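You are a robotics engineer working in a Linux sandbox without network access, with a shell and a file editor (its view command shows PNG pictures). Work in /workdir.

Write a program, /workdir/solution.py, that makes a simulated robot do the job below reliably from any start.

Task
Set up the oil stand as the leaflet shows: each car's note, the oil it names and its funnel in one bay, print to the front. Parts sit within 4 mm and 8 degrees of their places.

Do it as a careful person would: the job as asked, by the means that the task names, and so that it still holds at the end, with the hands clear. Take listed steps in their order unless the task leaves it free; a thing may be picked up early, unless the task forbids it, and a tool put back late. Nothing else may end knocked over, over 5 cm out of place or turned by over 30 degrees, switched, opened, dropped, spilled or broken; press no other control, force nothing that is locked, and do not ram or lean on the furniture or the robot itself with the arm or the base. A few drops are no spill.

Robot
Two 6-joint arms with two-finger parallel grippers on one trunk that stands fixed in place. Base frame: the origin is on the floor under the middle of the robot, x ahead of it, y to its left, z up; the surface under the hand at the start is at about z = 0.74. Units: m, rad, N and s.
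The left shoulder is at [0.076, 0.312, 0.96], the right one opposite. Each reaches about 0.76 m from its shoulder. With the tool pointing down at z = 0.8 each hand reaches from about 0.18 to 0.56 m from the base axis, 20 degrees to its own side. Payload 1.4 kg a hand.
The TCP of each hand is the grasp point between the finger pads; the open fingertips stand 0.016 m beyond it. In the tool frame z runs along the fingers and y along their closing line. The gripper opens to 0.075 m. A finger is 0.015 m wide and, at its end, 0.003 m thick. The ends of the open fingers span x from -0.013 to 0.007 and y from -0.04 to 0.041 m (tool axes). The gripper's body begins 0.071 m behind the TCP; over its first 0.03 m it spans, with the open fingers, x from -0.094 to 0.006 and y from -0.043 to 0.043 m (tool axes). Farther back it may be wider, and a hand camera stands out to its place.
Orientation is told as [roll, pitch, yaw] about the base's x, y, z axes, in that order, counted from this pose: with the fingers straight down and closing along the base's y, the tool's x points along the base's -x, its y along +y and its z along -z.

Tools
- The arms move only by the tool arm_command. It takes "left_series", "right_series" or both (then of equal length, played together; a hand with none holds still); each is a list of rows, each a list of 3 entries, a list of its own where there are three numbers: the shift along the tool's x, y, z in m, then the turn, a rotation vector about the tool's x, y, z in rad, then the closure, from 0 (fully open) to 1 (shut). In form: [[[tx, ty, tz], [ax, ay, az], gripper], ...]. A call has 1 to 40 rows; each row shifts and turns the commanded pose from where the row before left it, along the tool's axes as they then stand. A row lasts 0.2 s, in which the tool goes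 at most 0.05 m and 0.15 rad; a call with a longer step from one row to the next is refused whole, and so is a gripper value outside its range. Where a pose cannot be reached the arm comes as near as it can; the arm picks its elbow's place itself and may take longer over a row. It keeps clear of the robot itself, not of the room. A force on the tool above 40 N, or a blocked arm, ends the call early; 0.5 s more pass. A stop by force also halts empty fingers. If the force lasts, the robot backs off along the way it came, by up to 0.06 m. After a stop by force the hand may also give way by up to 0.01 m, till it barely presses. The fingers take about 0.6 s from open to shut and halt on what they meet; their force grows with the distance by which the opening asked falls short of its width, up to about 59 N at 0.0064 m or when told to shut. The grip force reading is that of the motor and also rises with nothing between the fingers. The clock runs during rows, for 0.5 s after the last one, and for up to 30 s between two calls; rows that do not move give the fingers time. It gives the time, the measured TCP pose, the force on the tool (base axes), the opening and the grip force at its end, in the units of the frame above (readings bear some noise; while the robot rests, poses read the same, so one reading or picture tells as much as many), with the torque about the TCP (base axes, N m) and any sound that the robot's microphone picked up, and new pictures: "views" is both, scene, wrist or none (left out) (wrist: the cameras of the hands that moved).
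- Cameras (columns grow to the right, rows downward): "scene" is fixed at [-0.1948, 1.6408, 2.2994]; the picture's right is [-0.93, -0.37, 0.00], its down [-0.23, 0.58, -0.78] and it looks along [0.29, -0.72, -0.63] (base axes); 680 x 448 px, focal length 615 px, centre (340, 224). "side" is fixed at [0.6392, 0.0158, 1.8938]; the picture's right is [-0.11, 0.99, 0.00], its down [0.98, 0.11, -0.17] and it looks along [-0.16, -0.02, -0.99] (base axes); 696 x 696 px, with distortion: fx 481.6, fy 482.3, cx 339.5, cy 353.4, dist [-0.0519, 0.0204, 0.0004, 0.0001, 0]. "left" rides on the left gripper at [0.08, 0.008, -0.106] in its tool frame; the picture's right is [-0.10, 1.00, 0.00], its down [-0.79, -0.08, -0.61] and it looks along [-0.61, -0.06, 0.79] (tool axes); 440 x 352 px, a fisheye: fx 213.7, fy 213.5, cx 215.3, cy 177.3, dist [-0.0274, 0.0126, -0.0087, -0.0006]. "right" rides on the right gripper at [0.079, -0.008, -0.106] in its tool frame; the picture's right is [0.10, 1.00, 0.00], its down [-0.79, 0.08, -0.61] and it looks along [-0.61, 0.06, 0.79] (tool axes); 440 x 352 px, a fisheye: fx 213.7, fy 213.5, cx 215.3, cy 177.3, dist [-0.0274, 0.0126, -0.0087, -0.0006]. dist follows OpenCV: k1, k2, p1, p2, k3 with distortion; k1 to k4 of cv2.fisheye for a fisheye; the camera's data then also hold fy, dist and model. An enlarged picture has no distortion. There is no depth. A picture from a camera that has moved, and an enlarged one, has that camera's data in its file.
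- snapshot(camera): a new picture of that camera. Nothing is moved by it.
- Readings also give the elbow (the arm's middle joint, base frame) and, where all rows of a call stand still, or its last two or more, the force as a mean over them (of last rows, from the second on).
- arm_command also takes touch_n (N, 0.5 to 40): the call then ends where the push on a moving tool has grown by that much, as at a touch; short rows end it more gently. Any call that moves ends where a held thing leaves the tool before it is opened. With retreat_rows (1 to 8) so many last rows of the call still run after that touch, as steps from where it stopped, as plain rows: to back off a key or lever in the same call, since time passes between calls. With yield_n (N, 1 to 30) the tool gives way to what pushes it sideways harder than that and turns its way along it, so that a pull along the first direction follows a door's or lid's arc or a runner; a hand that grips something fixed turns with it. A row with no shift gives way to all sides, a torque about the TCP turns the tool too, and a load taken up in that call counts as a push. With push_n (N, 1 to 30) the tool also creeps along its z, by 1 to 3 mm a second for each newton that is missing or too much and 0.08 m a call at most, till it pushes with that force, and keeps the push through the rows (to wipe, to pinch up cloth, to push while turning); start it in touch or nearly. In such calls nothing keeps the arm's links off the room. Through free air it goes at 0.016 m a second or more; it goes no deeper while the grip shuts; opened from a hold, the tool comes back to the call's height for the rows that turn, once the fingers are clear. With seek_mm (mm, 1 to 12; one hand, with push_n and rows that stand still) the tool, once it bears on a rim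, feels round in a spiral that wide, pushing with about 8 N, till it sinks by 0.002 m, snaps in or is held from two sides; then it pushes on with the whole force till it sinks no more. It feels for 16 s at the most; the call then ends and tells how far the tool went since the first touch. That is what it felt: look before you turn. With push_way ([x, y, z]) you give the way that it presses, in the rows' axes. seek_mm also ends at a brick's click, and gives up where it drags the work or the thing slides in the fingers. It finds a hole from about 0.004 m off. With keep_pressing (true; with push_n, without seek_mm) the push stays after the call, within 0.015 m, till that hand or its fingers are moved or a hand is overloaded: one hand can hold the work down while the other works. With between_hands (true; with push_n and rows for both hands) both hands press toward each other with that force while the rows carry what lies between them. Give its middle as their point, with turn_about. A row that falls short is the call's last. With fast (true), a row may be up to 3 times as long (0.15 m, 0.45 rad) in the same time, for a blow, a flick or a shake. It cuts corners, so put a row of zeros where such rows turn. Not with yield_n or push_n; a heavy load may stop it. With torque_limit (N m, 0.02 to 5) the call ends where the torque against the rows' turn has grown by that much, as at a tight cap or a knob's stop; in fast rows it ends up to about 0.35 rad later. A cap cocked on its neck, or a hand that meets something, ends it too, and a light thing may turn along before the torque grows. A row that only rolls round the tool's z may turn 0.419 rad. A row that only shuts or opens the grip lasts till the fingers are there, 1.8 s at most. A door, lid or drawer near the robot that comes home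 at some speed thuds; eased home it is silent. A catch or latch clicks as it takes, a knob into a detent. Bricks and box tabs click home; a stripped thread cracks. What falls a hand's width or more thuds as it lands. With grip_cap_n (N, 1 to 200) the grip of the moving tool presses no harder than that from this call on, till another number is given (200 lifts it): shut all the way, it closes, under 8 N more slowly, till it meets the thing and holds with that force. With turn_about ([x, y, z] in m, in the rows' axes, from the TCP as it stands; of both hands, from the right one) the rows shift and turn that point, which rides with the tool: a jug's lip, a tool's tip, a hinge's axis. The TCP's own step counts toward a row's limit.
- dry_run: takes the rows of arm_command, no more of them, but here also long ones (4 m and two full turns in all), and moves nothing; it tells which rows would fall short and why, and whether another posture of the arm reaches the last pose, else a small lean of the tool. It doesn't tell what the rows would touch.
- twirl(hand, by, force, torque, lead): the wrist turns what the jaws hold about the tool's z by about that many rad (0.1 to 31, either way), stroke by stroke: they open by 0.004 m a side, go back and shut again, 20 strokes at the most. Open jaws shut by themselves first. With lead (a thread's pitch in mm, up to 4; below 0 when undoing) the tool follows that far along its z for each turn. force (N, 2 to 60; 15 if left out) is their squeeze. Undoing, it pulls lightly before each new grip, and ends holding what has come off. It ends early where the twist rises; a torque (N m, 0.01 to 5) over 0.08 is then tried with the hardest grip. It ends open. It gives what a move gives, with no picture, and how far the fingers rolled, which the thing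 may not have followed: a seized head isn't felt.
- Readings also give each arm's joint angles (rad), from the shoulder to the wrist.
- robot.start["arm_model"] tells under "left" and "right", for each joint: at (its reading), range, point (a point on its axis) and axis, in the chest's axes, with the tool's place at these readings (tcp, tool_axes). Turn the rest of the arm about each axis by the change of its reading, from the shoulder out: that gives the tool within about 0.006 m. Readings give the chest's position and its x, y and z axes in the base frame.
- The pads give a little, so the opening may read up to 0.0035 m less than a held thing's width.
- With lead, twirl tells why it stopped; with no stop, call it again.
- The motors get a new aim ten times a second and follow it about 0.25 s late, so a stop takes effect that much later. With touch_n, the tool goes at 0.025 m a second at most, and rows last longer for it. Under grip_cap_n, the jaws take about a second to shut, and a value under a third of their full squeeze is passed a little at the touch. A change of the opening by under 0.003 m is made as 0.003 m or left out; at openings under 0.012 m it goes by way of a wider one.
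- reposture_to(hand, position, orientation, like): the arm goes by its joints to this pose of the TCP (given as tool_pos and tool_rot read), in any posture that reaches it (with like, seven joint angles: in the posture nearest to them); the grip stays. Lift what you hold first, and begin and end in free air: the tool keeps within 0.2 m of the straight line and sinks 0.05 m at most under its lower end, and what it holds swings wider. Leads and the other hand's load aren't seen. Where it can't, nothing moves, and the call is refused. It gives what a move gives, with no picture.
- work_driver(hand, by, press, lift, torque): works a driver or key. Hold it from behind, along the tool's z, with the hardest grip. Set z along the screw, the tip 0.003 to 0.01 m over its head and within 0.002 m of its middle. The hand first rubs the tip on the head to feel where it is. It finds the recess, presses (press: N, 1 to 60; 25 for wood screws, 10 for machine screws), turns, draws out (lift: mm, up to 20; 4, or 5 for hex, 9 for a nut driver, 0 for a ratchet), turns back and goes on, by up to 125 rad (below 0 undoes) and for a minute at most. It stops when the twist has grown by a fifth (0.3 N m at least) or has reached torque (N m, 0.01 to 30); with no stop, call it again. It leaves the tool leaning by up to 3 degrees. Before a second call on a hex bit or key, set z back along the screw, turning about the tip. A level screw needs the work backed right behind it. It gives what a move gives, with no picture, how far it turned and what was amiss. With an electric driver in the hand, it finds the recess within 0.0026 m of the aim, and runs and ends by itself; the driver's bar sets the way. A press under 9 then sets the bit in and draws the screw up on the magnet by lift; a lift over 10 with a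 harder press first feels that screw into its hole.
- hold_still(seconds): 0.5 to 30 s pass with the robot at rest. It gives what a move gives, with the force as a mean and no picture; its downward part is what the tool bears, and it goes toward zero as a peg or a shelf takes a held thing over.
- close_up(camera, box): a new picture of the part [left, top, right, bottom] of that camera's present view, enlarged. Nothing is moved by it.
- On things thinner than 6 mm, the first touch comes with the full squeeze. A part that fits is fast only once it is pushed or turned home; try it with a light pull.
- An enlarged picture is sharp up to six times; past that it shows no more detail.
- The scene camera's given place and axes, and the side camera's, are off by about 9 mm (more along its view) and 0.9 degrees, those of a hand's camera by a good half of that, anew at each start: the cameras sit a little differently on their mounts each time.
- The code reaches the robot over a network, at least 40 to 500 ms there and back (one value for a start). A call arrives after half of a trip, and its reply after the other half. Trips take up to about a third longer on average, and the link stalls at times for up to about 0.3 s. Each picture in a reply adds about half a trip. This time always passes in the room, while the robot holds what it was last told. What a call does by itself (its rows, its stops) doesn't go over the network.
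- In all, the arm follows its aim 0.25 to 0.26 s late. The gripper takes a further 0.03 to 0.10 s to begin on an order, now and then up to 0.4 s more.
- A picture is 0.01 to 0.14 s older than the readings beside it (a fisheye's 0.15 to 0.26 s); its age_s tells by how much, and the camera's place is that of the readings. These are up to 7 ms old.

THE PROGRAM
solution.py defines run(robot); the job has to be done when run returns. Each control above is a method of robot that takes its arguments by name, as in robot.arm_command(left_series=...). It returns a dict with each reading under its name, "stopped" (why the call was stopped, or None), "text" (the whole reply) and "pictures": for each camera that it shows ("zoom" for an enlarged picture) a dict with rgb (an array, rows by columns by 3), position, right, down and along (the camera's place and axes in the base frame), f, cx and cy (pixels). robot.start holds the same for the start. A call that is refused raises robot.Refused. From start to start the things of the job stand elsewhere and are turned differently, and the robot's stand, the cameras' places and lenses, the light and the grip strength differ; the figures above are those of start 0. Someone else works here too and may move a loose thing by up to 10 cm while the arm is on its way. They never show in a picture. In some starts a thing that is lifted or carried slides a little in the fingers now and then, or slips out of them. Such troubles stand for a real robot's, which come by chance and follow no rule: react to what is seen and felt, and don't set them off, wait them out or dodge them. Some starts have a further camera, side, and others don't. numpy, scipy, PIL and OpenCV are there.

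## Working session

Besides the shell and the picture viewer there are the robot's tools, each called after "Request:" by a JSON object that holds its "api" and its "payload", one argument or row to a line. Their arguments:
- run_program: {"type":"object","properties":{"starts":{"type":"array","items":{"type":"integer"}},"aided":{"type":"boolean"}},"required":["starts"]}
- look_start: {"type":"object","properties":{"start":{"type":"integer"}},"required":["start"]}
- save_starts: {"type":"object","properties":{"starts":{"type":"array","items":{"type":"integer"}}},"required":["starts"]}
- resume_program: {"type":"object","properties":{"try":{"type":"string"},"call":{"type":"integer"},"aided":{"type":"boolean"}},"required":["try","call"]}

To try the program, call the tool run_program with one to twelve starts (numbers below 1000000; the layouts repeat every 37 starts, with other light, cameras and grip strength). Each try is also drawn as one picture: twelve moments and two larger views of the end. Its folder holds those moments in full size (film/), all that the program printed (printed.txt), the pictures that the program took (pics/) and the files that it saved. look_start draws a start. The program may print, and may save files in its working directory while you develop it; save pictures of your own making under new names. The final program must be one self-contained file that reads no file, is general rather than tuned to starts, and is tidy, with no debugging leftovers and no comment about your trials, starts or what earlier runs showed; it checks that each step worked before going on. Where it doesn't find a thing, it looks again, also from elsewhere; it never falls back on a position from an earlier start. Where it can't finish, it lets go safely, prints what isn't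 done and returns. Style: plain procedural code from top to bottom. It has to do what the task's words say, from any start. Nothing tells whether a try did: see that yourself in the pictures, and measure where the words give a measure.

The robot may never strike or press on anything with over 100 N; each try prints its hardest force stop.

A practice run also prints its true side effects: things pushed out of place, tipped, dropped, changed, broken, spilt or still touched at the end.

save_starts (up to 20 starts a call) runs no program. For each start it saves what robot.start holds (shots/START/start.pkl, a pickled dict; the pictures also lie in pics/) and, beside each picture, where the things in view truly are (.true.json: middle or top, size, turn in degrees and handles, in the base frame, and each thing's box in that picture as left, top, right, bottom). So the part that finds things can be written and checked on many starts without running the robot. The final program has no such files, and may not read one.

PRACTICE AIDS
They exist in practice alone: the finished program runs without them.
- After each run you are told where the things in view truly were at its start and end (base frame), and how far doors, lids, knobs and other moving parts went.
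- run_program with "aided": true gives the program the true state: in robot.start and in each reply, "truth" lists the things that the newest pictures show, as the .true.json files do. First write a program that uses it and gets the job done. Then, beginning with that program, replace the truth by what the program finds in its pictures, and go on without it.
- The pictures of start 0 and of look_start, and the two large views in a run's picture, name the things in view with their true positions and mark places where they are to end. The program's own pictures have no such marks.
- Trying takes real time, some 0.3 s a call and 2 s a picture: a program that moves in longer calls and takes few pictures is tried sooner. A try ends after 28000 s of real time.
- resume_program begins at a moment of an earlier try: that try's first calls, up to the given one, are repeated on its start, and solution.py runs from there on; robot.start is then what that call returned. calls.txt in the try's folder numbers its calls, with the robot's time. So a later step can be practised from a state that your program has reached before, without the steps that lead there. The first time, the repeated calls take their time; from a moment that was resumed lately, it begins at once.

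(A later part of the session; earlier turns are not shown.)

Request:
{"api": "run_program", "payload": {
  "starts": [60,69,58,72],
  "aided": true
}}

```text
start 60: the program ran to its end; ended at 1180 s after 408 calls; force stops 0; side effects: none; picture: runs/040_start60/film.png
truly, at the start (base frame, m): drip tray middle [0.402, 0.105, 0.749], turned -80.0 degrees; funnel rail middle [0.312, 0.039, 0.746], turned -89.0 degrees; orange oil note middle [0.51, 0.315, 0.768], turned -90.0 degrees; small grey oil bottle middle [0.4, 0.268, 0.813], turned 145.0 degrees; small orange funnel middle [0.545, -0.132, 0.76], turned 33.0 degrees; blue oil note middle [0.468, 0.315, 0.768], turned -90.0 degrees; small blue oil bottle middle [0.658, 0.36, 0.813], turned -75.0 degrees; small blue funnel middle [0.63, -0.132, 0.76], turned 33.0 degrees; green oil note middle [0.552, 0.315, 0.768], turned -90.0 degrees; small green oil bottle middle [0.677, 0.147, 0.813], turned -79.0 degrees; small green funnel middle [0.45, -0.132, 0.76], turned 147.0 degrees; measuring glass middle [0.32, -0.346, 0.782], turned -90.0 degrees; dial thermometer middle [0.387, -0.559, 0.791], turned -90.0 degrees; measuring glass middle [0.385, -0.346, 0.782], turned -90.0 degrees; yellow timer middle [0.383, -0.465, 0.766], turned -90.0 degrees; measuring glass middle [0.32, -0.278, 0.782], turned -90.0 degrees
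truly, at the end (base frame, m): drip tray middle [0.586, 0.101, 0.759], turned -90.0 degrees; funnel rail middle [0.585, 0.1, 0.854], turned -90.0 degrees; orange oil note middle [0.473, 0.178, 0.774], turned -90.0 degrees; small grey oil bottle middle [0.525, 0.177, 0.823], turned -87.0 degrees; small orange funnel middle [0.585, 0.173, 0.845], turned -91.0 degrees; blue oil note middle [0.473, 0.1, 0.774], turned -90.0 degrees; small blue oil bottle middle [0.525, 0.101, 0.823], turned -89.0 degrees; small blue funnel middle [0.585, 0.095, 0.845], turned -89.0 degrees; green oil note middle [0.473, 0.023, 0.774], turned -90.0 degrees; small green oil bottle middle [0.525, 0.022, 0.823], turned -89.0 degrees; small green funnel middle [0.585, 0.016, 0.845], turned -92.0 degrees; dial thermometer middle [0.387, -0.559, 0.791], turned -90.0 degrees; measuring glass middle [0.32, -0.346, 0.782], turned -90.0 degrees; cup bridge middle [0.313, -0.55, 0.745], turned -90.0 degrees; yellow timer middle [0.383, -0.465, 0.766], turned -90.0 degrees; measuring glass middle [0.32, -0.278, 0.782], turned -90.0 degrees
 -1.1  0.4 -0.7] stand 0.68 true [-64.5 -79.   57. ] yaw -91 tilt 11
387  1108 watched   green note    m 0.64/0.88/129 at [-63.2 -78.4  56.8] r [-8.5 -7.   0.3] d [ 0.1  0.1  0.5 -0.8  0.5 -0.6] stand 0.68 true [-64.5 -79.   57. ] yaw -91 tilt 11
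388  1111 hover     green note    miss [ 0.2 -0.5  1.2] [ 0.2 -0.2 -0. ] w 1.3 F [-1.8  1.9  1.8] g 30
389  1112 down 1    green note    miss [0.4 1.6 9.4] [-0.2  0.3  0.2] w 1.3 F [-0.9  0.1  5.5] g 30
390  1120 down 9    green note    miss [ 2.  -0.1  3.3] [-0.1 -0.4  0.1] w 1.3 F [-0.2  0.6 -0.1] g 30
391  1125 bottom    green note    miss [ 1.7  0.8 -0.1] [-0.4 -0.   0.3] w 1.3 F [ 0.4 -0.6  1.1] g 30
392  1126 in hand   green note    m 0.00/0.00/0 at [-61.1 -77.1  33.9] r [-0.4 -6.5  0.4] d [-0. -0.  0.  0.  0. -0.] stand 0.69 true [-62.5 -77.   34. ] yaw -90 tilt 5
393  1127 watched   green note    m 0.23/0.59/54 at [-61.2 -77.6  34.2] r [-0.6 -6.3  0.1] d [-0.5  0.  -0.2  0.2 -0.3  0.2] stand 0.69 true [-62.5 -77.   34. ] yaw -90 tilt 5
398  1134 find      green note    m 0.65/0.68/108 at [-62.9 -78.5  35.4] r [ 0.2 -5.9 -0.1] true [-62.5 -77.   34. ] yaw -90 tilt 6
404  1161 find      orange funnel m 0.66/0.79/131 at [ 48.7  72.7 105.6] r [-0.3  0.9 -0. ] true [ 49.5  73.  105. ] yaw -91 tilt 1
407  1173 find      orange funnel m 0.38/0.64/183 at [ 47.9  71.9 106.3] r [ 1.1 -0.2 -0.3] true [ 49.5  73.  105. ] yaw -91 tilt 1
407  1173 find      blue funnel   m 0.63/0.78/91 at [ 52.2  -5.4 104.1] r [-1.5 -0.5  3.2] true [ 49.5  -5.  105. ] yaw -89 tilt 1
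407  1173 find      green funnel  m 0.69/0.78/124 at [ 50.7 -83.6 104.4] r [-2.1 -0.7 -0.3] true [ 49.5 -84.  105. ] yaw -92 tilt 2
407  1173 find      grey bottle   m 0.43/0.50/253 at [-10.6  78.5  83.1] r [ 0.4 -0.5  2.8] true [-10.5  77.   83. ] yaw -87 tilt 0
407  1173 find      blue bottle   m 0.48/0.62/282 at [-9.6  1.  83.1] r [-0.   0.3 -0.3] true [-10.5   1.   83. ] yaw -89 tilt 0
407  1173 find      green bottle  m 0.43/0.54/283 at [-10.4 -77.2  84. ] r [0.4 0.1 1.2] true [-10.5 -78.   83. ] yaw -89 tilt 0
407  1173 find      orange note   m 0.83/0.83/108 at [-61.7  78.3  33.6] r [-0.2 -4.5 -0.1] true [-62.5  78.   34. ] yaw -90 tilt 5
407  1173 find      blue note     m 0.48/0.64/122 at [-62.1   0.1  33.4] r [-0.4 -4.9  0. ] true [-62.5   0.   34. ] yaw -90 tilt 6
407  1173 find      green note    m 0.67/0.67/122 at [-61.9 -77.3  33.2] r [ 0.1 -5.2  0. ] true [-62.5 -77.   34. ] yaw -90 tilt 6
The oil stand is set up.
CPU 161 CLOCK 1180 CALLS 408

start 69: the program ran to its end; ended at 1346 s after 483 calls; force stops 0; side effects: none; picture: runs/040_start69/film.png
truly, at the start (base frame, m): drip tray middle [0.393, 0.02, 0.749], turned -92.0 degrees; funnel rail middle [0.311, -0.005, 0.746], turned -98.0 degrees; orange oil note middle [0.51, 0.265, 0.768], turned -90.0 degrees; small grey oil bottle middle [0.388, 0.24, 0.813], turned -134.0 degrees; small orange funnel middle [0.545, -0.182, 0.76], turned 33.0 degrees; blue oil note middle [0.468, 0.265, 0.768], turned -90.0 degrees; small blue oil bottle middle [0.67, 0.062, 0.813], turned -116.0 degrees; small blue funnel middle [0.63, -0.182, 0.76], turned 33.0 degrees; green oil note middle [0.552, 0.265, 0.768], turned -90.0 degrees; small green oil bottle middle [0.711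, -0.315, 0.813], turned -139.0 degrees; small green funnel middle [0.45, -0.182, 0.76], turned 147.0 degrees; measuring glass middle [0.32, -0.328, 0.782], turned -90.0 degrees; measuring glass middle [0.385, -0.328, 0.782], turned -90.0 degrees; spray bottle middle [0.609, 0.62, 1.083], turned -70.0 degrees; orange flow cup middle [0.459, -0.328, 0.771], turned -90.0 degrees; measuring glass middle [0.32, -0.396, 0.782], turned -90.0 degrees
truly, at the end (base frame, m): drip tray middle [0.586, 0.051, 0.759], turned -90.0 degrees; funnel rail middle [0.585, 0.05, 0.854], turned -90.0 degrees; orange oil note middle [0.473, 0.127, 0.774], turned -90.0 degrees; small grey oil bottle middle [0.525, 0.127, 0.823], turned -90.0 degrees; small orange funnel middle [0.584, 0.123, 0.845], turned -92.0 degrees; blue oil note middle [0.473, 0.05, 0.774], turned -90.0 degrees; small blue oil bottle middle [0.524, 0.05, 0.823], turned -90.0 degrees; small blue funnel middle [0.584, 0.045, 0.845], turned -91.0 degrees; green oil note middle [0.473, -0.028, 0.774], turned -90.0 degrees; small green oil bottle middle [0.525, -0.027, 0.823], turned -92.0 degrees; small green funnel middle [0.585, -0.033, 0.845], turned -89.0 degrees; measuring glass middle [0.32, -0.396, 0.782], turned -90.0 degrees; measuring glass middle [0.32, -0.328, 0.782], turned -90.0 degrees; dial thermometer middle [0.387, -0.609, 0.791], turned -90.0 degrees; measuring glass middle [0.385, -0.396, 0.782], turned -90.0 degrees; yellow timer middle [0.383, -0.515, 0.766], turned -90.0 degrees
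 [-0.5  0.1 -1.2  0.2 -0.6  0.4] stand 0.61 true [-63.5 -76.   57. ] yaw -91 tilt 11
457  1254 hover     green note    miss [0.3 0.7 0. ] [-0.1  0.1  0.2] w 0.9 F [ 0.8 -0.5  0.1] g 55
458  1256 down 1    green note    miss [ 0.3 -1.4  3. ] [-0.1 -0.2 -0.4] w 0.9 F [ 0.  -0.5 -0.1] g 55
459  1261 bottom    green note    miss [ 0.7 -0.1  1.1] [-0.4 -0.  -0.1] w 0.9 F [-1.2  1.6  1.5] g 55
460  1262 in hand   green note    m 0.00/0.00/0 at [-62.8 -78.8  35.2] r [-0.4 -6.5 -0.2] d [-0.  0. -0.  0. -0. -0.] stand 0.65 true [-62.5 -78.   34. ] yaw -90 tilt 7
461  1263 watched   green note    m 0.09/0.29/57 at [-63.  -78.4  35.6] r [-0.1 -6.5  0.2] d [ 0.1 -0.2 -0.6 -0.1  0.4 -0.3] stand 0.65 true [-62.5 -78.   34. ] yaw -90 tilt 7
466  1269 find      green note    m 0.49/0.53/125 at [-62.7 -78.4  35.3] r [ 0.1 -5.6  0.2] true [-62.5 -78.   34. ] yaw -90 tilt 6
472  1296 find      orange funnel m 0.39/0.66/152 at [ 48.   72.4 106.2] r [-1.6  1.1 -3.5] true [ 48.5  73.  105. ] yaw -92 tilt 2
475  1309 find      orange funnel m 0.46/0.68/239 at [ 48.2  73.  105.4] r [-1.1  1.2 -3.6] true [ 48.5  73.  105. ] yaw -92 tilt 2
475  1309 find      blue funnel   m 0.50/0.74/146 at [ 48.1  -5.1 104.9] r [-1.4  1.6 -2.3] true [ 48.5  -5.  105. ] yaw -91 tilt 1
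475  1309 find      green funnel  m 0.74/0.83/172 at [ 49.1 -82.6 104.5] r [-0.3  0.1  1.6] true [ 49.5 -83.  105. ] yaw -89 tilt 0
475  1309 find      grey bottle   m 0.36/0.49/205 at [-11.3  77.5  83.4] r [-0. -0. -0.] true [-10.5  77.   83. ] yaw -90 tilt 0
475  1309 find      blue bottle   m 0.50/0.51/202 at [-11.2   0.4  83.1] r [ 0.5 -0.8 -2.2] true [-11.5  -0.   83. ] yaw -90 tilt 0
475  1309 find      green bottle  m 0.46/0.48/186 at [-10.8 -76.8  83.2] r [ 0.1 -0.3 -1.6] true [-10.5 -77.   83. ] yaw -92 tilt 0
475  1309 find      orange note   m 0.21/0.68/81 at [-62.   78.2  34.1] r [ 0.  -5.2  0.1] true [-62.5  77.   34. ] yaw -90 tilt 6
477  1319 find      orange note   m 0.45/0.79/169 at [-62.2  77.6  33.8] r [ 0.1 -5.2 -0.1] true [-62.5  77.   34. ] yaw -90 tilt 6
477  1319 find      blue note     m 0.16/0.56/98 at [-63.9   1.1  34.4] r [-0.  -0.   0.3] true [-62.5  -0.   34. ] yaw -90 tilt 6
481  1335 find      blue note     m 0.38/0.59/167 at [-61.8  -0.1  33.9] r [ 0.  -4.8  0.1] true [-62.5  -0.   34. ] yaw -90 tilt 6
481  1335 find      green note    m 0.56/0.56/70 at [-61.8 -77.7  34.5] r [ 0.  -5.  -0.2] true [-62.5 -78.   34. ] yaw -90 tilt 6
The oil stand is set up.
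CPU 200 CLOCK 1346 CALLS 483

start 58: the program ran to its end; ended at 1002 s after 378 calls; force stops 0; side effects: none; picture: runs/040_start58/film.png
truly, at the start (base frame, m): drip tray middle [0.317, 0.04, 0.749], turned -89.0 degrees; funnel rail middle [0.236, -0.014, 0.746], turned 95.0 degrees; orange oil note middle [0.41, 0.265, 0.768], turned -90.0 degrees; small grey oil bottle middle [0.286, 0.219, 0.813], turned 108.0 degrees; small orange funnel middle [0.445, -0.182, 0.76], turned 33.0 degrees; blue oil note middle [0.368, 0.265, 0.768], turned -90.0 degrees; small blue oil bottle middle [0.545, 0.326, 0.813], turned 39.0 degrees; small blue funnel middle [0.53, -0.182, 0.76], turned 33.0 degrees; green oil note middle [0.452, 0.265, 0.768], turned -90.0 degrees; small green oil bottle middle [0.696, -0.255, 0.813], turned -119.0 degrees; small green funnel middle [0.35, -0.182, 0.76], turned 147.0 degrees; measuring glass middle [0.285, -0.328, 0.782], turned -90.0 degrees; measuring glass middle [0.22, -0.328, 0.782], turned -90.0 degrees; orange flow cup middle [0.359, -0.328, 0.771], turned -90.0 degrees; red flow cup middle [0.427, -0.328, 0.771], turned -90.0 degrees; measuring glass middle [0.285, -0.396, 0.782], turned -90.0 degrees
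truly, at the end (base frame, m): drip tray middle [0.486, 0.05, 0.759], turned -90.0 degrees; funnel rail middle [0.485, 0.05, 0.854], turned 90.0 degrees; orange oil note middle [0.373, 0.128, 0.774], turned -90.0 degrees; small grey oil bottle middle [0.425, 0.128, 0.823], turned -90.0 degrees; small orange funnel middle [0.484, 0.123, 0.845], turned -90.0 degrees; blue oil note middle [0.373, 0.049, 0.774], turned -90.0 degrees; small blue oil bottle middle [0.426, 0.05, 0.823], turned -90.0 degrees; small blue funnel middle [0.485, 0.045, 0.845], turned -88.0 degrees; green oil note middle [0.373, -0.028, 0.774], turned -90.0 degrees; small green oil bottle middle [0.426, -0.027, 0.823], turned -91.0 degrees; small green funnel middle [0.485, -0.033, 0.845], turned -91.0 degrees; measuring glass middle [0.22, -0.396, 0.782], turned -90.0 degrees; dial thermometer middle [0.287, -0.609, 0.791], turned -90.0 degrees; measuring glass middle [0.285, -0.396, 0.782], turned -90.0 degrees; yellow timer middle [0.283, -0.515, 0.766], turned -90.0 degrees; measuring glass middle [0.22, -0.328, 0.782], turned -90.0 degrees
truly, parts that move: spray bottle trigger turns from 0 (shut) to 20 (open) degrees: -0 at the start, -0 to -0 on the way, -0 at the end
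 0.5  0.1  0.1 -1.3  0.   0.3] stand 0.63 true [-64.5 -77.   57. ] yaw -91 tilt 11
353   924 watched   green note    m 0.73/0.82/138 at [-64.  -77.9  57.1] r [-9.9 -7.7 -0.4] d [-0.2  0.   0.4 -1.3 -0.9  0.3] stand 0.63 true [-64.5 -77.   57. ] yaw -91 tilt 11
356   930 hover     green note    miss [-0.5 -0.3 -0.3] [0.2 0.1 0. ] w 1.1 F [-0.7  1.  -0.1] g 28
357   932 down 1    green note    miss [0.8 0.  9.2] [0.1 0.1 0.1] w 1.1 F [-1.1  0.7  4.7] g 28
358   939 down 9    green note    miss [ 1.1 -1.2  4.1] [-0.  -0.2  0.2] w 1.1 F [0.2 0.4 0.5] g 27
359   943 bottom    green note    miss [ 1.2 -1.7 -0.4] [-0.6  0.1 -0.1] w 1.1 F [-1.   0.7  1.2] g 28
360   944 in hand   green note    m 0.00/0.00/0 at [-61.5 -79.5  33.7] r [-0.6 -6.4 -0.1] d [-0.  0. -0.  0.  0. -0.] stand 0.70 true [-62.5 -78.   34. ] yaw -90 tilt 5
361   945 watched   green note    m 0.15/0.43/60 at [-61.5 -79.4  34.6] r [-0.3 -6.5  0.1] d [-0.4 -0.  -0.9 -0.1  0.3 -0.1] stand 0.70 true [-62.5 -78.   34. ] yaw -90 tilt 5
366   951 find      green note    m 0.77/0.77/128 at [-62.8 -77.2  35.5] r [ 0.  -5.6  0.1] true [-62.5 -78.   34. ] yaw -90 tilt 6
373   980 find      orange funnel m 0.55/0.71/135 at [ 49.1  73.7 103.5] r [-0.4  2.3 -0.2] true [ 48.5  73.  105. ] yaw -90 tilt 2
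373   980 find      blue funnel   m 0.43/0.69/122 at [ 49.6  -5.2 103.5] r [-1.1  0.8  0.5] true [ 49.5  -5.  105. ] yaw -88 tilt 1
373   980 find      green funnel  m 0.72/0.84/131 at [ 49.4 -83.2 104.3] r [ 0.   0.5 -1.1] true [ 49.5 -83.  105. ] yaw -91 tilt 1
373   980 find      grey bottle   m 0.41/0.53/171 at [-13.1  77.6  81.8] r [-1.   2.7  0.3] true [-10.5  78.   83. ] yaw -90 tilt 0
373   980 find      blue bottle   m 0.52/0.55/157 at [-9.5 -0.4 83.9] r [-0.7 -1.2 -0.1] true [-9.5 -0.  83. ] yaw -90 tilt 0
373   980 find      green bottle  m 0.61/0.61/188 at [ -9.3 -77.3  83.3] r [-0.4 -1.4 -0.7] true [ -9.5 -77.   83. ] yaw -91 tilt 0
373   980 find      orange note   m 0.24/0.83/70 at [-61.7  78.1  33.4] r [ 0. -5.  0.] true [-62.5  78.   34. ] yaw -90 tilt 6
377   997 find      orange note   m 0.48/0.84/159 at [-61.6  78.4  33.9] r [ 0.1 -5.2 -0.1] true [-62.5  78.   34. ] yaw -90 tilt 6
377   997 find      blue note     m 0.48/0.54/71 at [-64.1  -0.2  34.4] r [-0.  -0.   0.5] true [-62.5  -1.   34. ] yaw -90 tilt 6
377   997 find      green note    m 0.72/0.72/70 at [-61.8 -77.6  33.9] r [-0.1 -5.   0. ] true [-62.5 -78.   34. ] yaw -90 tilt 6
The oil stand is set up.
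CPU 160 CLOCK 1002 CALLS 378

start 72: the program ran to its end; ended at 1233 s after 464 calls; force stops 0; side effects: none; picture: runs/040_start72/film.png
truly, at the start (base frame, m): drip tray middle [0.345, 0.065, 0.749], turned -85.0 degrees; funnel rail middle [0.264, -0.017, 0.746], turned -89.0 degrees; orange oil note middle [0.46, 0.215, 0.768], turned -90.0 degrees; small grey oil bottle middle [0.617, 0.143, 0.813], turned -178.0 degrees; small orange funnel middle [0.495, -0.232, 0.76], turned 33.0 degrees; blue oil note middle [0.418, 0.215, 0.768], turned -90.0 degrees; small blue oil bottle middle [0.581, 0.253, 0.813], turned -134.0 degrees; small blue funnel middle [0.58, -0.232, 0.76], turned 33.0 degrees; green oil note middle [0.502, 0.215, 0.768], turned -90.0 degrees; small green oil bottle middle [0.693, -0.317, 0.813], turned 40.0 degrees; small green funnel middle [0.4, -0.232, 0.76], turned 147.0 degrees; measuring glass middle [0.27, -0.446, 0.782], turned -90.0 degrees; measuring glass middle [0.335, -0.446, 0.782], turned -90.0 degrees; measuring glass middle [0.27, -0.378, 0.782], turned -90.0 degrees; measuring glass middle [0.335, -0.378, 0.782], turned -90.0 degrees; green flow cup middle [0.409, -0.446, 0.771], turned -90.0 degrees
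truly, at the end (base frame, m): drip tray middle [0.535, 0.0, 0.759], turned -90.0 degrees; funnel rail middle [0.535, 0.0, 0.854], turned -90.0 degrees; orange oil note middle [0.423, 0.079, 0.774], turned -90.0 degrees; small grey oil bottle middle [0.475, 0.079, 0.823], turned -92.0 degrees; small orange funnel middle [0.535, 0.074, 0.845], turned -93.0 degrees; blue oil note middle [0.423, 0.001, 0.774], turned -90.0 degrees; small blue oil bottle middle [0.476, -0.001, 0.823], turned -90.0 degrees; small blue funnel middle [0.535, -0.005, 0.845], turned -89.0 degrees; green oil note middle [0.423, -0.078, 0.774], turned -90.0 degrees; small green oil bottle middle [0.476, -0.078, 0.823], turned -91.0 degrees; small green funnel middle [0.535, -0.083, 0.845], turned -90.0 degrees; measuring glass middle [0.27, -0.446, 0.782], turned -90.0 degrees; measuring glass middle [0.27, -0.378, 0.782], turned -90.0 degrees; measuring glass middle [0.335, -0.446, 0.782], turned -90.0 degrees; dial thermometer middle [0.337, -0.659, 0.791], turned -90.0 degrees; measuring glass middle [0.335, -0.378, 0.782], turned -90.0 degrees
truly, parts that move: spray bottle trigger turns from 0 (shut) to 20 (open) degrees: -0 at the start, -0 to -0 on the way, -0 at the end
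.9 -6.9 -0.6] d [-0.8 -0.1 -0.4  0.  -1.1  0.2] stand 0.63 true [-63.5 -79.   59. ] yaw -91 tilt 11
441  1163 hover     green note    miss [-0.3 -0.2  1.1] [-0. -0. -0.] w 1.2 F [0.6 0.3 0.2] g 50
442  1165 down 1    green note    miss [1.3 0.2 3.6] [ 0. -0.  0.] w 1.2 F [ 0.1 -0.7  0.3] g 50
443  1169 bottom    green note    miss [ 0.1 -0.7 -0.7] [-0.6  0.2 -0.4] w 1.2 F [-1.3  1.6  2.6] g 51
444  1170 in hand   green note    m 0.00/0.00/0 at [-62.8 -79.4  34.7] r [-0.7 -6.4 -0.3] d [-0.  0. -0.  0. -0.  0.] stand 0.62 true [-62.5 -78.   34. ] yaw -90 tilt 6
445  1171 watched   green note    m 0.13/0.41/49 at [-62.7 -79.1  34.6] r [-1.4 -6.5 -0.6] d [ 0.6  0.  -0.1  0.  -0.6  0.3] stand 0.62 true [-62.5 -78.   34. ] yaw -90 tilt 6
450  1177 find      green note    m 0.50/0.59/144 at [-62.8 -78.5  34.9] r [ 0.1 -5.5 -0.3] true [-62.5 -78.   34. ] yaw -90 tilt 6
456  1205 find      orange funnel m 0.43/0.66/123 at [ 49.6  74.8 102.8] r [ 0.7 -0.7 -1.3] true [ 49.5  74.  105. ] yaw -93 tilt 1
456  1205 find      blue funnel   m 0.39/0.67/146 at [ 49.4  -4.5 104.9] r [-0.9  1.   1.8] true [ 49.5  -5.  105. ] yaw -89 tilt 1
456  1205 find      green funnel  m 0.74/0.90/104 at [ 50.4 -82.9 104.4] r [-0.7  0.1  1.1] true [ 49.5 -83.  105. ] yaw -90 tilt 0
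459  1217 find      green funnel  m 0.53/0.82/157 at [ 50.6 -83.2 104.2] r [-0.5  0.2  0. ] true [ 49.5 -83.  105. ] yaw -90 tilt 0
459  1217 find      grey bottle   m 0.61/0.61/155 at [-10.8  79.7  81.8] r [ 0.4  0.2 -2.8] true [-10.5  79.   83. ] yaw -92 tilt 0
459  1217 find      blue bottle   m 0.49/0.49/110 at [-9.9 -0.8 82.6] r [ 0.2 -0.3 -1.7] true [-9.5 -1.  83. ] yaw -90 tilt 0
459  1217 find      green bottle  m 0.60/0.61/159 at [ -9.5 -77.1  82.5] r [0.1 0.3 0.6] true [ -9.5 -78.   83. ] yaw -91 tilt 0
459  1217 find      orange note   m 0.68/0.70/77 at [-61.9  77.7  19.1] r [-2.9 -6.3 -0.1] true [-62.5  79.   34. ] yaw -90 tilt 6
461  1224 find      orange note   m 0.69/0.69/165 at [-61.2  78.8  33.1] r [-0.1 -5.2 -0.1] true [-62.5  79.   34. ] yaw -90 tilt 6
461  1224 find      blue note     m 0.60/0.60/70 at [-62.5   1.1  26. ] r [-1.  -5.6  0.9] true [-62.5   1.   34. ] yaw -90 tilt 6
463  1228 find      blue note     m 0.54/0.54/158 at [-62.    0.1  34.2] r [-0.1 -4.9 -0. ] true [-62.5   1.   34. ] yaw -90 tilt 6
463  1228 find      green note    m 0.83/0.83/78 at [-63.4 -77.6  35.1] r [-0.1  2.1  0.1] true [-62.5 -78.   34. ] yaw -90 tilt 6
The oil stand is set up.
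CPU 189 CLOCK 1233 CALLS 464
```

```bash
cd /workdir && ls && for n in 60 69 58 72; do echo "== $n"; ./pr 040_start$n 'PLAN|SETB|MOVED|STOP|Error' | head -30; done
```

```text
__pycache__
bak
bak2
d_a.py
d_b.py
d_base.py
d_drop.py
d_drop2.py
d_e1.py
d_r.py
d_rr.py
d_survey.py
drop
ex1.py
ex2.py
ex3.py
ex4.py
ex5.py
ex_base.py
fin
final.py
fitstand.py
handview.py
kin0.py
mk
mont.py
o26.txt
old_grasp.py
p_calib.py
p_find.py
p_geom.py
p_grasp.py
p_head.txt
p_job.py
p_move.py
p_plan.py
p_shapes.py
p_vision.py
piclib.py
pics
pr
res
rng
runs
shots
solution.py
start0
t1.py
t10.py
t11.py
t12.py
t13.py
t14.py
t15.py
t16.py
t17.py
t18.py
t19.py
t2.py
t20.py
t21.py
t22.py
t23.py
t24.py
t25.py
t26.py
t27.py
t28.py
t29.py
t3.py
t30.py
t31.py
t4.py
t4e.py
t5.py
t6.py
t7.py
t8.py
t9.py
t9b.py
t_dev.py
t_edit.py
t_run.py
t_run_8605.py
truthlib.py
v
== 60
PLAN call 31 drip tray set w2 cost 1.4 left yaw -90 lean 15 y -11 to [49.5 0 11.7 0 -3 0.]
PLAN call 56 funnel rail set w40 cost 1.5 left yaw -90 lean 40 y 9 to [49.4 0 109.4 0 -8 0.]
PLAN call 86 green bottle stop w30 cost 4.2 left yaw -70 lean 56 y -7 to [-145 -15 0 0 0 0.]
PLAN call 111 orange funnel set w56 cost 2.2 right yaw 105 lean 90 y 12 to [49.5 78 33 0 0 -60.]
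PLAN call 140 orange funnel twist w56 cost 0.5 left yaw 45 lean 45 y 5 to [49.5 78 33 0 0 0.]
PLAN call 157 blue funnel set w56 cost 2.7 right yaw 120 lean 70 y 9 to [49.5 0 33 0 0 -60.]
PLAN call 190 blue funnel twist w56 cost 0.9 right yaw 75 lean 60 y 9 to [49.5 0 33 0 0 0.]
PLAN call 207 green funnel set w56 cost 3.5 right yaw 65 lean 90 y 11 to [49.5 -78 33 0 0 0.]
MOVED 214 small green funnel [-85.5 -232 20.] 147.0 at 213 -> [-86.5 -232 21.] 143.0 81
PLAN call 238 grey bottle set w30 cost 0.6 left yaw 40 lean 32 y 3 to [-10.5 78 10.4 0 0 0.]
PLAN call 262 blue bottle set w30 cost 0.5 left yaw -10 lean 40 y -1 to [-10.5 0 10.4 0 0 0.]
PLAN call 285 green bottle set w30 cost 0.5 left yaw -30 lean 32 y -2 to [-10.5 -78 10.4 0 0 0.]
PLAN call 308 orange note set w2 cost 0.6 left yaw 90 lean -20 y 11 to [-60.5 78 10.4 0 -6.5 0.]
PLAN call 339 blue note set w2 cost 1.0 left yaw -90 lean 5 y -1 to [-60.5 0 10.4 0 -6.5 0.]
PLAN call 370 green note set w2 cost 1.2 left yaw -90 lean 15 y 9 to [-60.5 -78 10.4 0 -6.5 0.]
== 69
PLAN call 29 drip tray set w2 cost 2.3 left yaw -90 lean 20 y 29 to [49.5 0 11.7 0 -3 0.]
MOVED 32 drip tray [-142.5 -30 9.] -92.0 at 31 -> [-168.5 -114 9.] -91.0 0
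SETBACK call 33 the drip tray is not where it was
PLAN call 41 drip tray set w2 cost 2.8 right yaw 90 lean 35 y -29 to [49.5 0 11.7 0 -3 0.]
SETBACK call 45 the drip tray is not where it was
PLAN call 49 drip tray set w2 cost 2.7 left yaw -90 lean 30 y 9 to [49.4 0 13 0 -6 0.]
PLAN call 76 funnel rail set w40 cost 1.9 left yaw -90 lean 45 y 19 to [49.4 0 109.4 0 -8 0.]
PLAN call 102 blue bottle stop w30 cost 4.1 left yaw 20 lean 56 y 2 to [-145 -15 0 0 0 -30.]
PLAN call 127 orange funnel set w56 cost 2.2 right yaw 105 lean 90 y 12 to [49.5 78 33 0 0 -60.]
PLAN call 150 orange funnel twist w56 cost 0.8 right yaw 70 lean 60 y 9 to [49.5 78 33 0 0 0.]
PLAN call 172 orange funnel twist w56 cost 0.3 left yaw -45 lean 40 y -4 to [49.5 78 33 0 0 0.]
PLAN call 188 green bottle stop w30 cost 3.9 right yaw 50 lean 48 y 5 to [-190 30 0 0 0 -30.]
PLAN call 213 blue funnel set w56 cost 2.6 right yaw 115 lean 85 y 11 to [49.5 0 33 0 0 -60.]
PLAN call 241 blue funnel twist w56 cost 0.5 right yaw 65 lean 50 y 7 to [49.5 0 33 0 0 0.]
PLAN call 258 green funnel set w56 cost 3.1 right yaw 100 lean 90 y 12 to [49.5 -78 33 0 0 -30.]
PLAN call 285 green funnel twist w56 cost 0.4 right yaw 45 lean 40 y 4 to [49.5 -78 33 0 0 0.]
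PLAN call 311 grey bottle set w30 cost 0.3 left yaw -10 lean 24 y -1 to [-10.5 78 10.4 0 0 0.]
PLAN call 334 blue bottle set w30 cost 0.5 left yaw -50 lean 32 y -3 to [-10.5 0 10.4 0 0 0.]
PLAN call 356 green bottle set w30 cost 0.4 right yaw 40 lean 32 y 3 to [-10.5 -78 10.4 0 0 0.]
PLAN call 379 orange note set w2 cost 0.6 left yaw 90 lean -20 y 11 to [-60.5 78 10.4 0 -6.5 0.]
PLAN call 410 blue note set w2 cost 0.9 left yaw -90 lean 20 y -1 to [-60.5 0 10.4 0 -6.5 0.]
PLAN call 437 green note set w2 cost 1.2 left yaw -90 lean 20 y 9 to [-60.5 -78 10.4 0 -6.5 0.]
== 58
PLAN call 27 drip tray set w2 cost 0.4 left yaw -90 lean 5 y -1 to [49.5 0 10.4 0 0 0.]
PLAN call 50 funnel rail set w40 cost 0.6 left yaw -90 lean 25 y -11 to [49.5 0 108.4 0 0 0.]
MOVED 52 funnel rail [-199.5 -64 6.] 95.0 at 51 -> [-127.5 -36 6.] 95.0 0
SETBACK call 53 the funnel rail is not where it was
PLAN call 58 funnel rail set w40 cost 0.4 right yaw 90 lean 40 y -9 to [49.5 0 108.4 0 0 0.]
PLAN call 78 orange funnel set w56 cost 2.1 right yaw 100 lean 85 y 12 to [49.5 78 33 0 0 -60.]
PLAN call 104 orange funnel twist w56 cost 0.4 left yaw 45 lean 35 y 4 to [49.5 78 33 0 0 0.]
PLAN call 122 blue funnel set w56 cost 1.0 right yaw 105 lean 55 y 8 to [49.5 0 33 0 0 -30.]
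PLAN call 148 blue funnel twist w56 cost 0.3 right yaw 55 lean 35 y 4 to [49.5 0 33 0 0 0.]
PLAN call 165 green funnel set w56 cost 1.5 right yaw -110 lean -70 y 11 to [49.5 -78 33 0 0 30.]
PLAN call 194 green funnel twist w56 cost 0.2 left yaw -55 lean 30 y -3 to [49.5 -78 33 0 0 0.]
PLAN call 216 grey bottle set w30 cost 0.5 left yaw -130 lean -16 y 2 to [-10.5 78 10.4 0 0 0.]
PLAN call 241 blue bottle set w30 cost 0.6 left yaw -60 lean 32 y -4 to [-10.5 0 10.4 0 0 0.]
PLAN call 263 green bottle set w30 cost 0.6 right yaw 30 lean 48 y 3 to [-10.5 -78 10.4 0 0 0.]
PLAN call 286 orange note set w2 cost 0.6 left yaw 90 lean -20 y 11 to [-60.5 78 10.4 0 -6.5 0.]
PLAN call 312 blue note set w2 cost 0.9 left yaw -90 lean 20 y -1 to [-60.5 0 10.4 0 -6.5 0.]
PLAN call 338 green note set w2 cost 0.9 left yaw -90 lean 20 y 9 to [-60.5 -78 10.4 0 -6.5 0.]
== 72
PLAN call 29 drip tray set w2 cost 1.4 left yaw -90 lean 25 y 29 to [49.5 0 11.7 0 -3 0.]
 STOP call 38 stopped in row 4 (left hand): the held thing left the tool; the commanded pose is now the measured one
SETBACK call 38 the left arm ended early: stopped in row 4 (left hand): the held thing left the tool; the commanded pose is now the measured one
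PLAN call 49 drip tray set w2 cost 1.4 right yaw 90 lean 25 y -29 to [49.5 0 11.7 0 -3 0.]
PLAN call 76 funnel rail set w40 cost 0.8 left yaw -90 lean 40 y 9 to [49.5 0 108.9 0 -4 0.]
PLAN call 103 orange funnel set w56 cost 2.2 right yaw 100 lean 85 y 12 to [49.5 78 33 0 0 -60.]
MOVED 110 small orange funnel [9.5 -232 20.] 33.0 at 109 -> [10.5 -232 21.] 29.0 81
PLAN call 131 orange funnel twist w56 cost 0.5 right yaw 65 lean 50 y 7 to [49.5 78 33 0 0 0.]
PLAN call 153 blue funnel set w56 cost 1.9 right yaw 115 lean 65 y 9 to [49.5 0 33 0 0 -60.]
PLAN call 180 blue funnel twist w56 cost 0.3 right yaw 60 lean 40 y 5 to [49.5 0 33 0 0 0.]
PLAN call 197 green funnel set w56 cost 1.5 right yaw -90 lean -70 y 12 to [49.5 -78 33 0 0 0.]
SETBACK call 200 the green funnel is not where it was
PLAN call 204 green funnel set w56 cost 2.2 right yaw -120 lean -65 y 10 to [49.5 -78 33 0 0 30.]
PLAN call 227 green funnel twist w56 cost 0.4 right yaw 45 lean 40 y 4 to [49.5 -78 33 0 0 0.]
PLAN call 252 grey bottle set w30 cost 0.7 left yaw 40 lean 48 y 4 to [-10.5 78 10.4 0 0 0.]
PLAN call 275 blue bottle set w30 cost 0.4 left yaw -0 lean 32 y 0 to [-10.5 0 10.4 0 0 0.]
PLAN call 300 green bottle stop w30 cost 3.9 right yaw -130 lean 48 y -5 to [-145 -15 0 0 0 120.]
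PLAN call 324 green bottle set w30 cost 0.4 right yaw -20 lean 32 y -1 to [-10.5 -78 10.4 0 0 0.]
 STOP call 332 stopped in row 17 (right hand): the held thing left the tool; the commanded pose is now the measured one
SETBACK call 332 the right arm ended early: stopped in row 17 (right hand): the held thing left the tool; the commanded pose is now the measured one
PLAN call 342 green bottle set w30 cost 0.4 right yaw 20 lean 24 y 1 to [-10.5 -78 10.4 0 0 0.]
PLAN call 366 orange note set w2 cost 0.7 left yaw -90 lean 30 y 9 to [-60.5 78 10.4 0 -6.5 0.]
PLAN call 399 blue note set w2 cost 0.8 left yaw -90 lean 30 y 9 to [-60.5 0 10.4 0 -6.5 0.]
PLAN call 425 green note set w2 cost 0.9 left yaw -90 lean 30 y -1 to [-60.5 -78 10.4 0 -6.5 0.]
```

```bash
cd /workdir && cat fin && ./fin && wc -l solution.py && python3 -m pyflakes solution.py; grep -n "print(" solution.py; grep -n -i "truth\|open(\|debug" solution.py
```

```text
#!/bin/bash
cd /workdir
cat p_head.txt p_geom.py p_shapes.py p_vision.py p_calib.py p_plan.py p_move.py p_find.py p_grasp.py p_job.py \
 | grep -vE '^ +(note|show)\(|^ +print\(.READ|^ +job\.pics = pics$|^ +pic\.met = found\.met$' | python -c "
import sys,re
s=sys.stdin.read(); s=re.sub(r'\n{4,}','\n\n\n',s); s=re.sub(r'([^\n])\n+# -----',r'\1\n\n\n# -----',s); sys.stdout.write(s)" > ${1:-solution.py}
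python -m py_compile ${1:-solution.py}
2042 solution.py
880:            print(setback)
1030:        print(setback)
1950:            print(setback)
1988:            print(setback)
2035:        print(setback)
2040:            print(f"Not done: the {arm.hand} hand is not clear: {setback}")
2042:    print("Not done: " + ", ".join(missing) if missing else "The oil stand is set up.")
python3.13: No module named pyflakes
```

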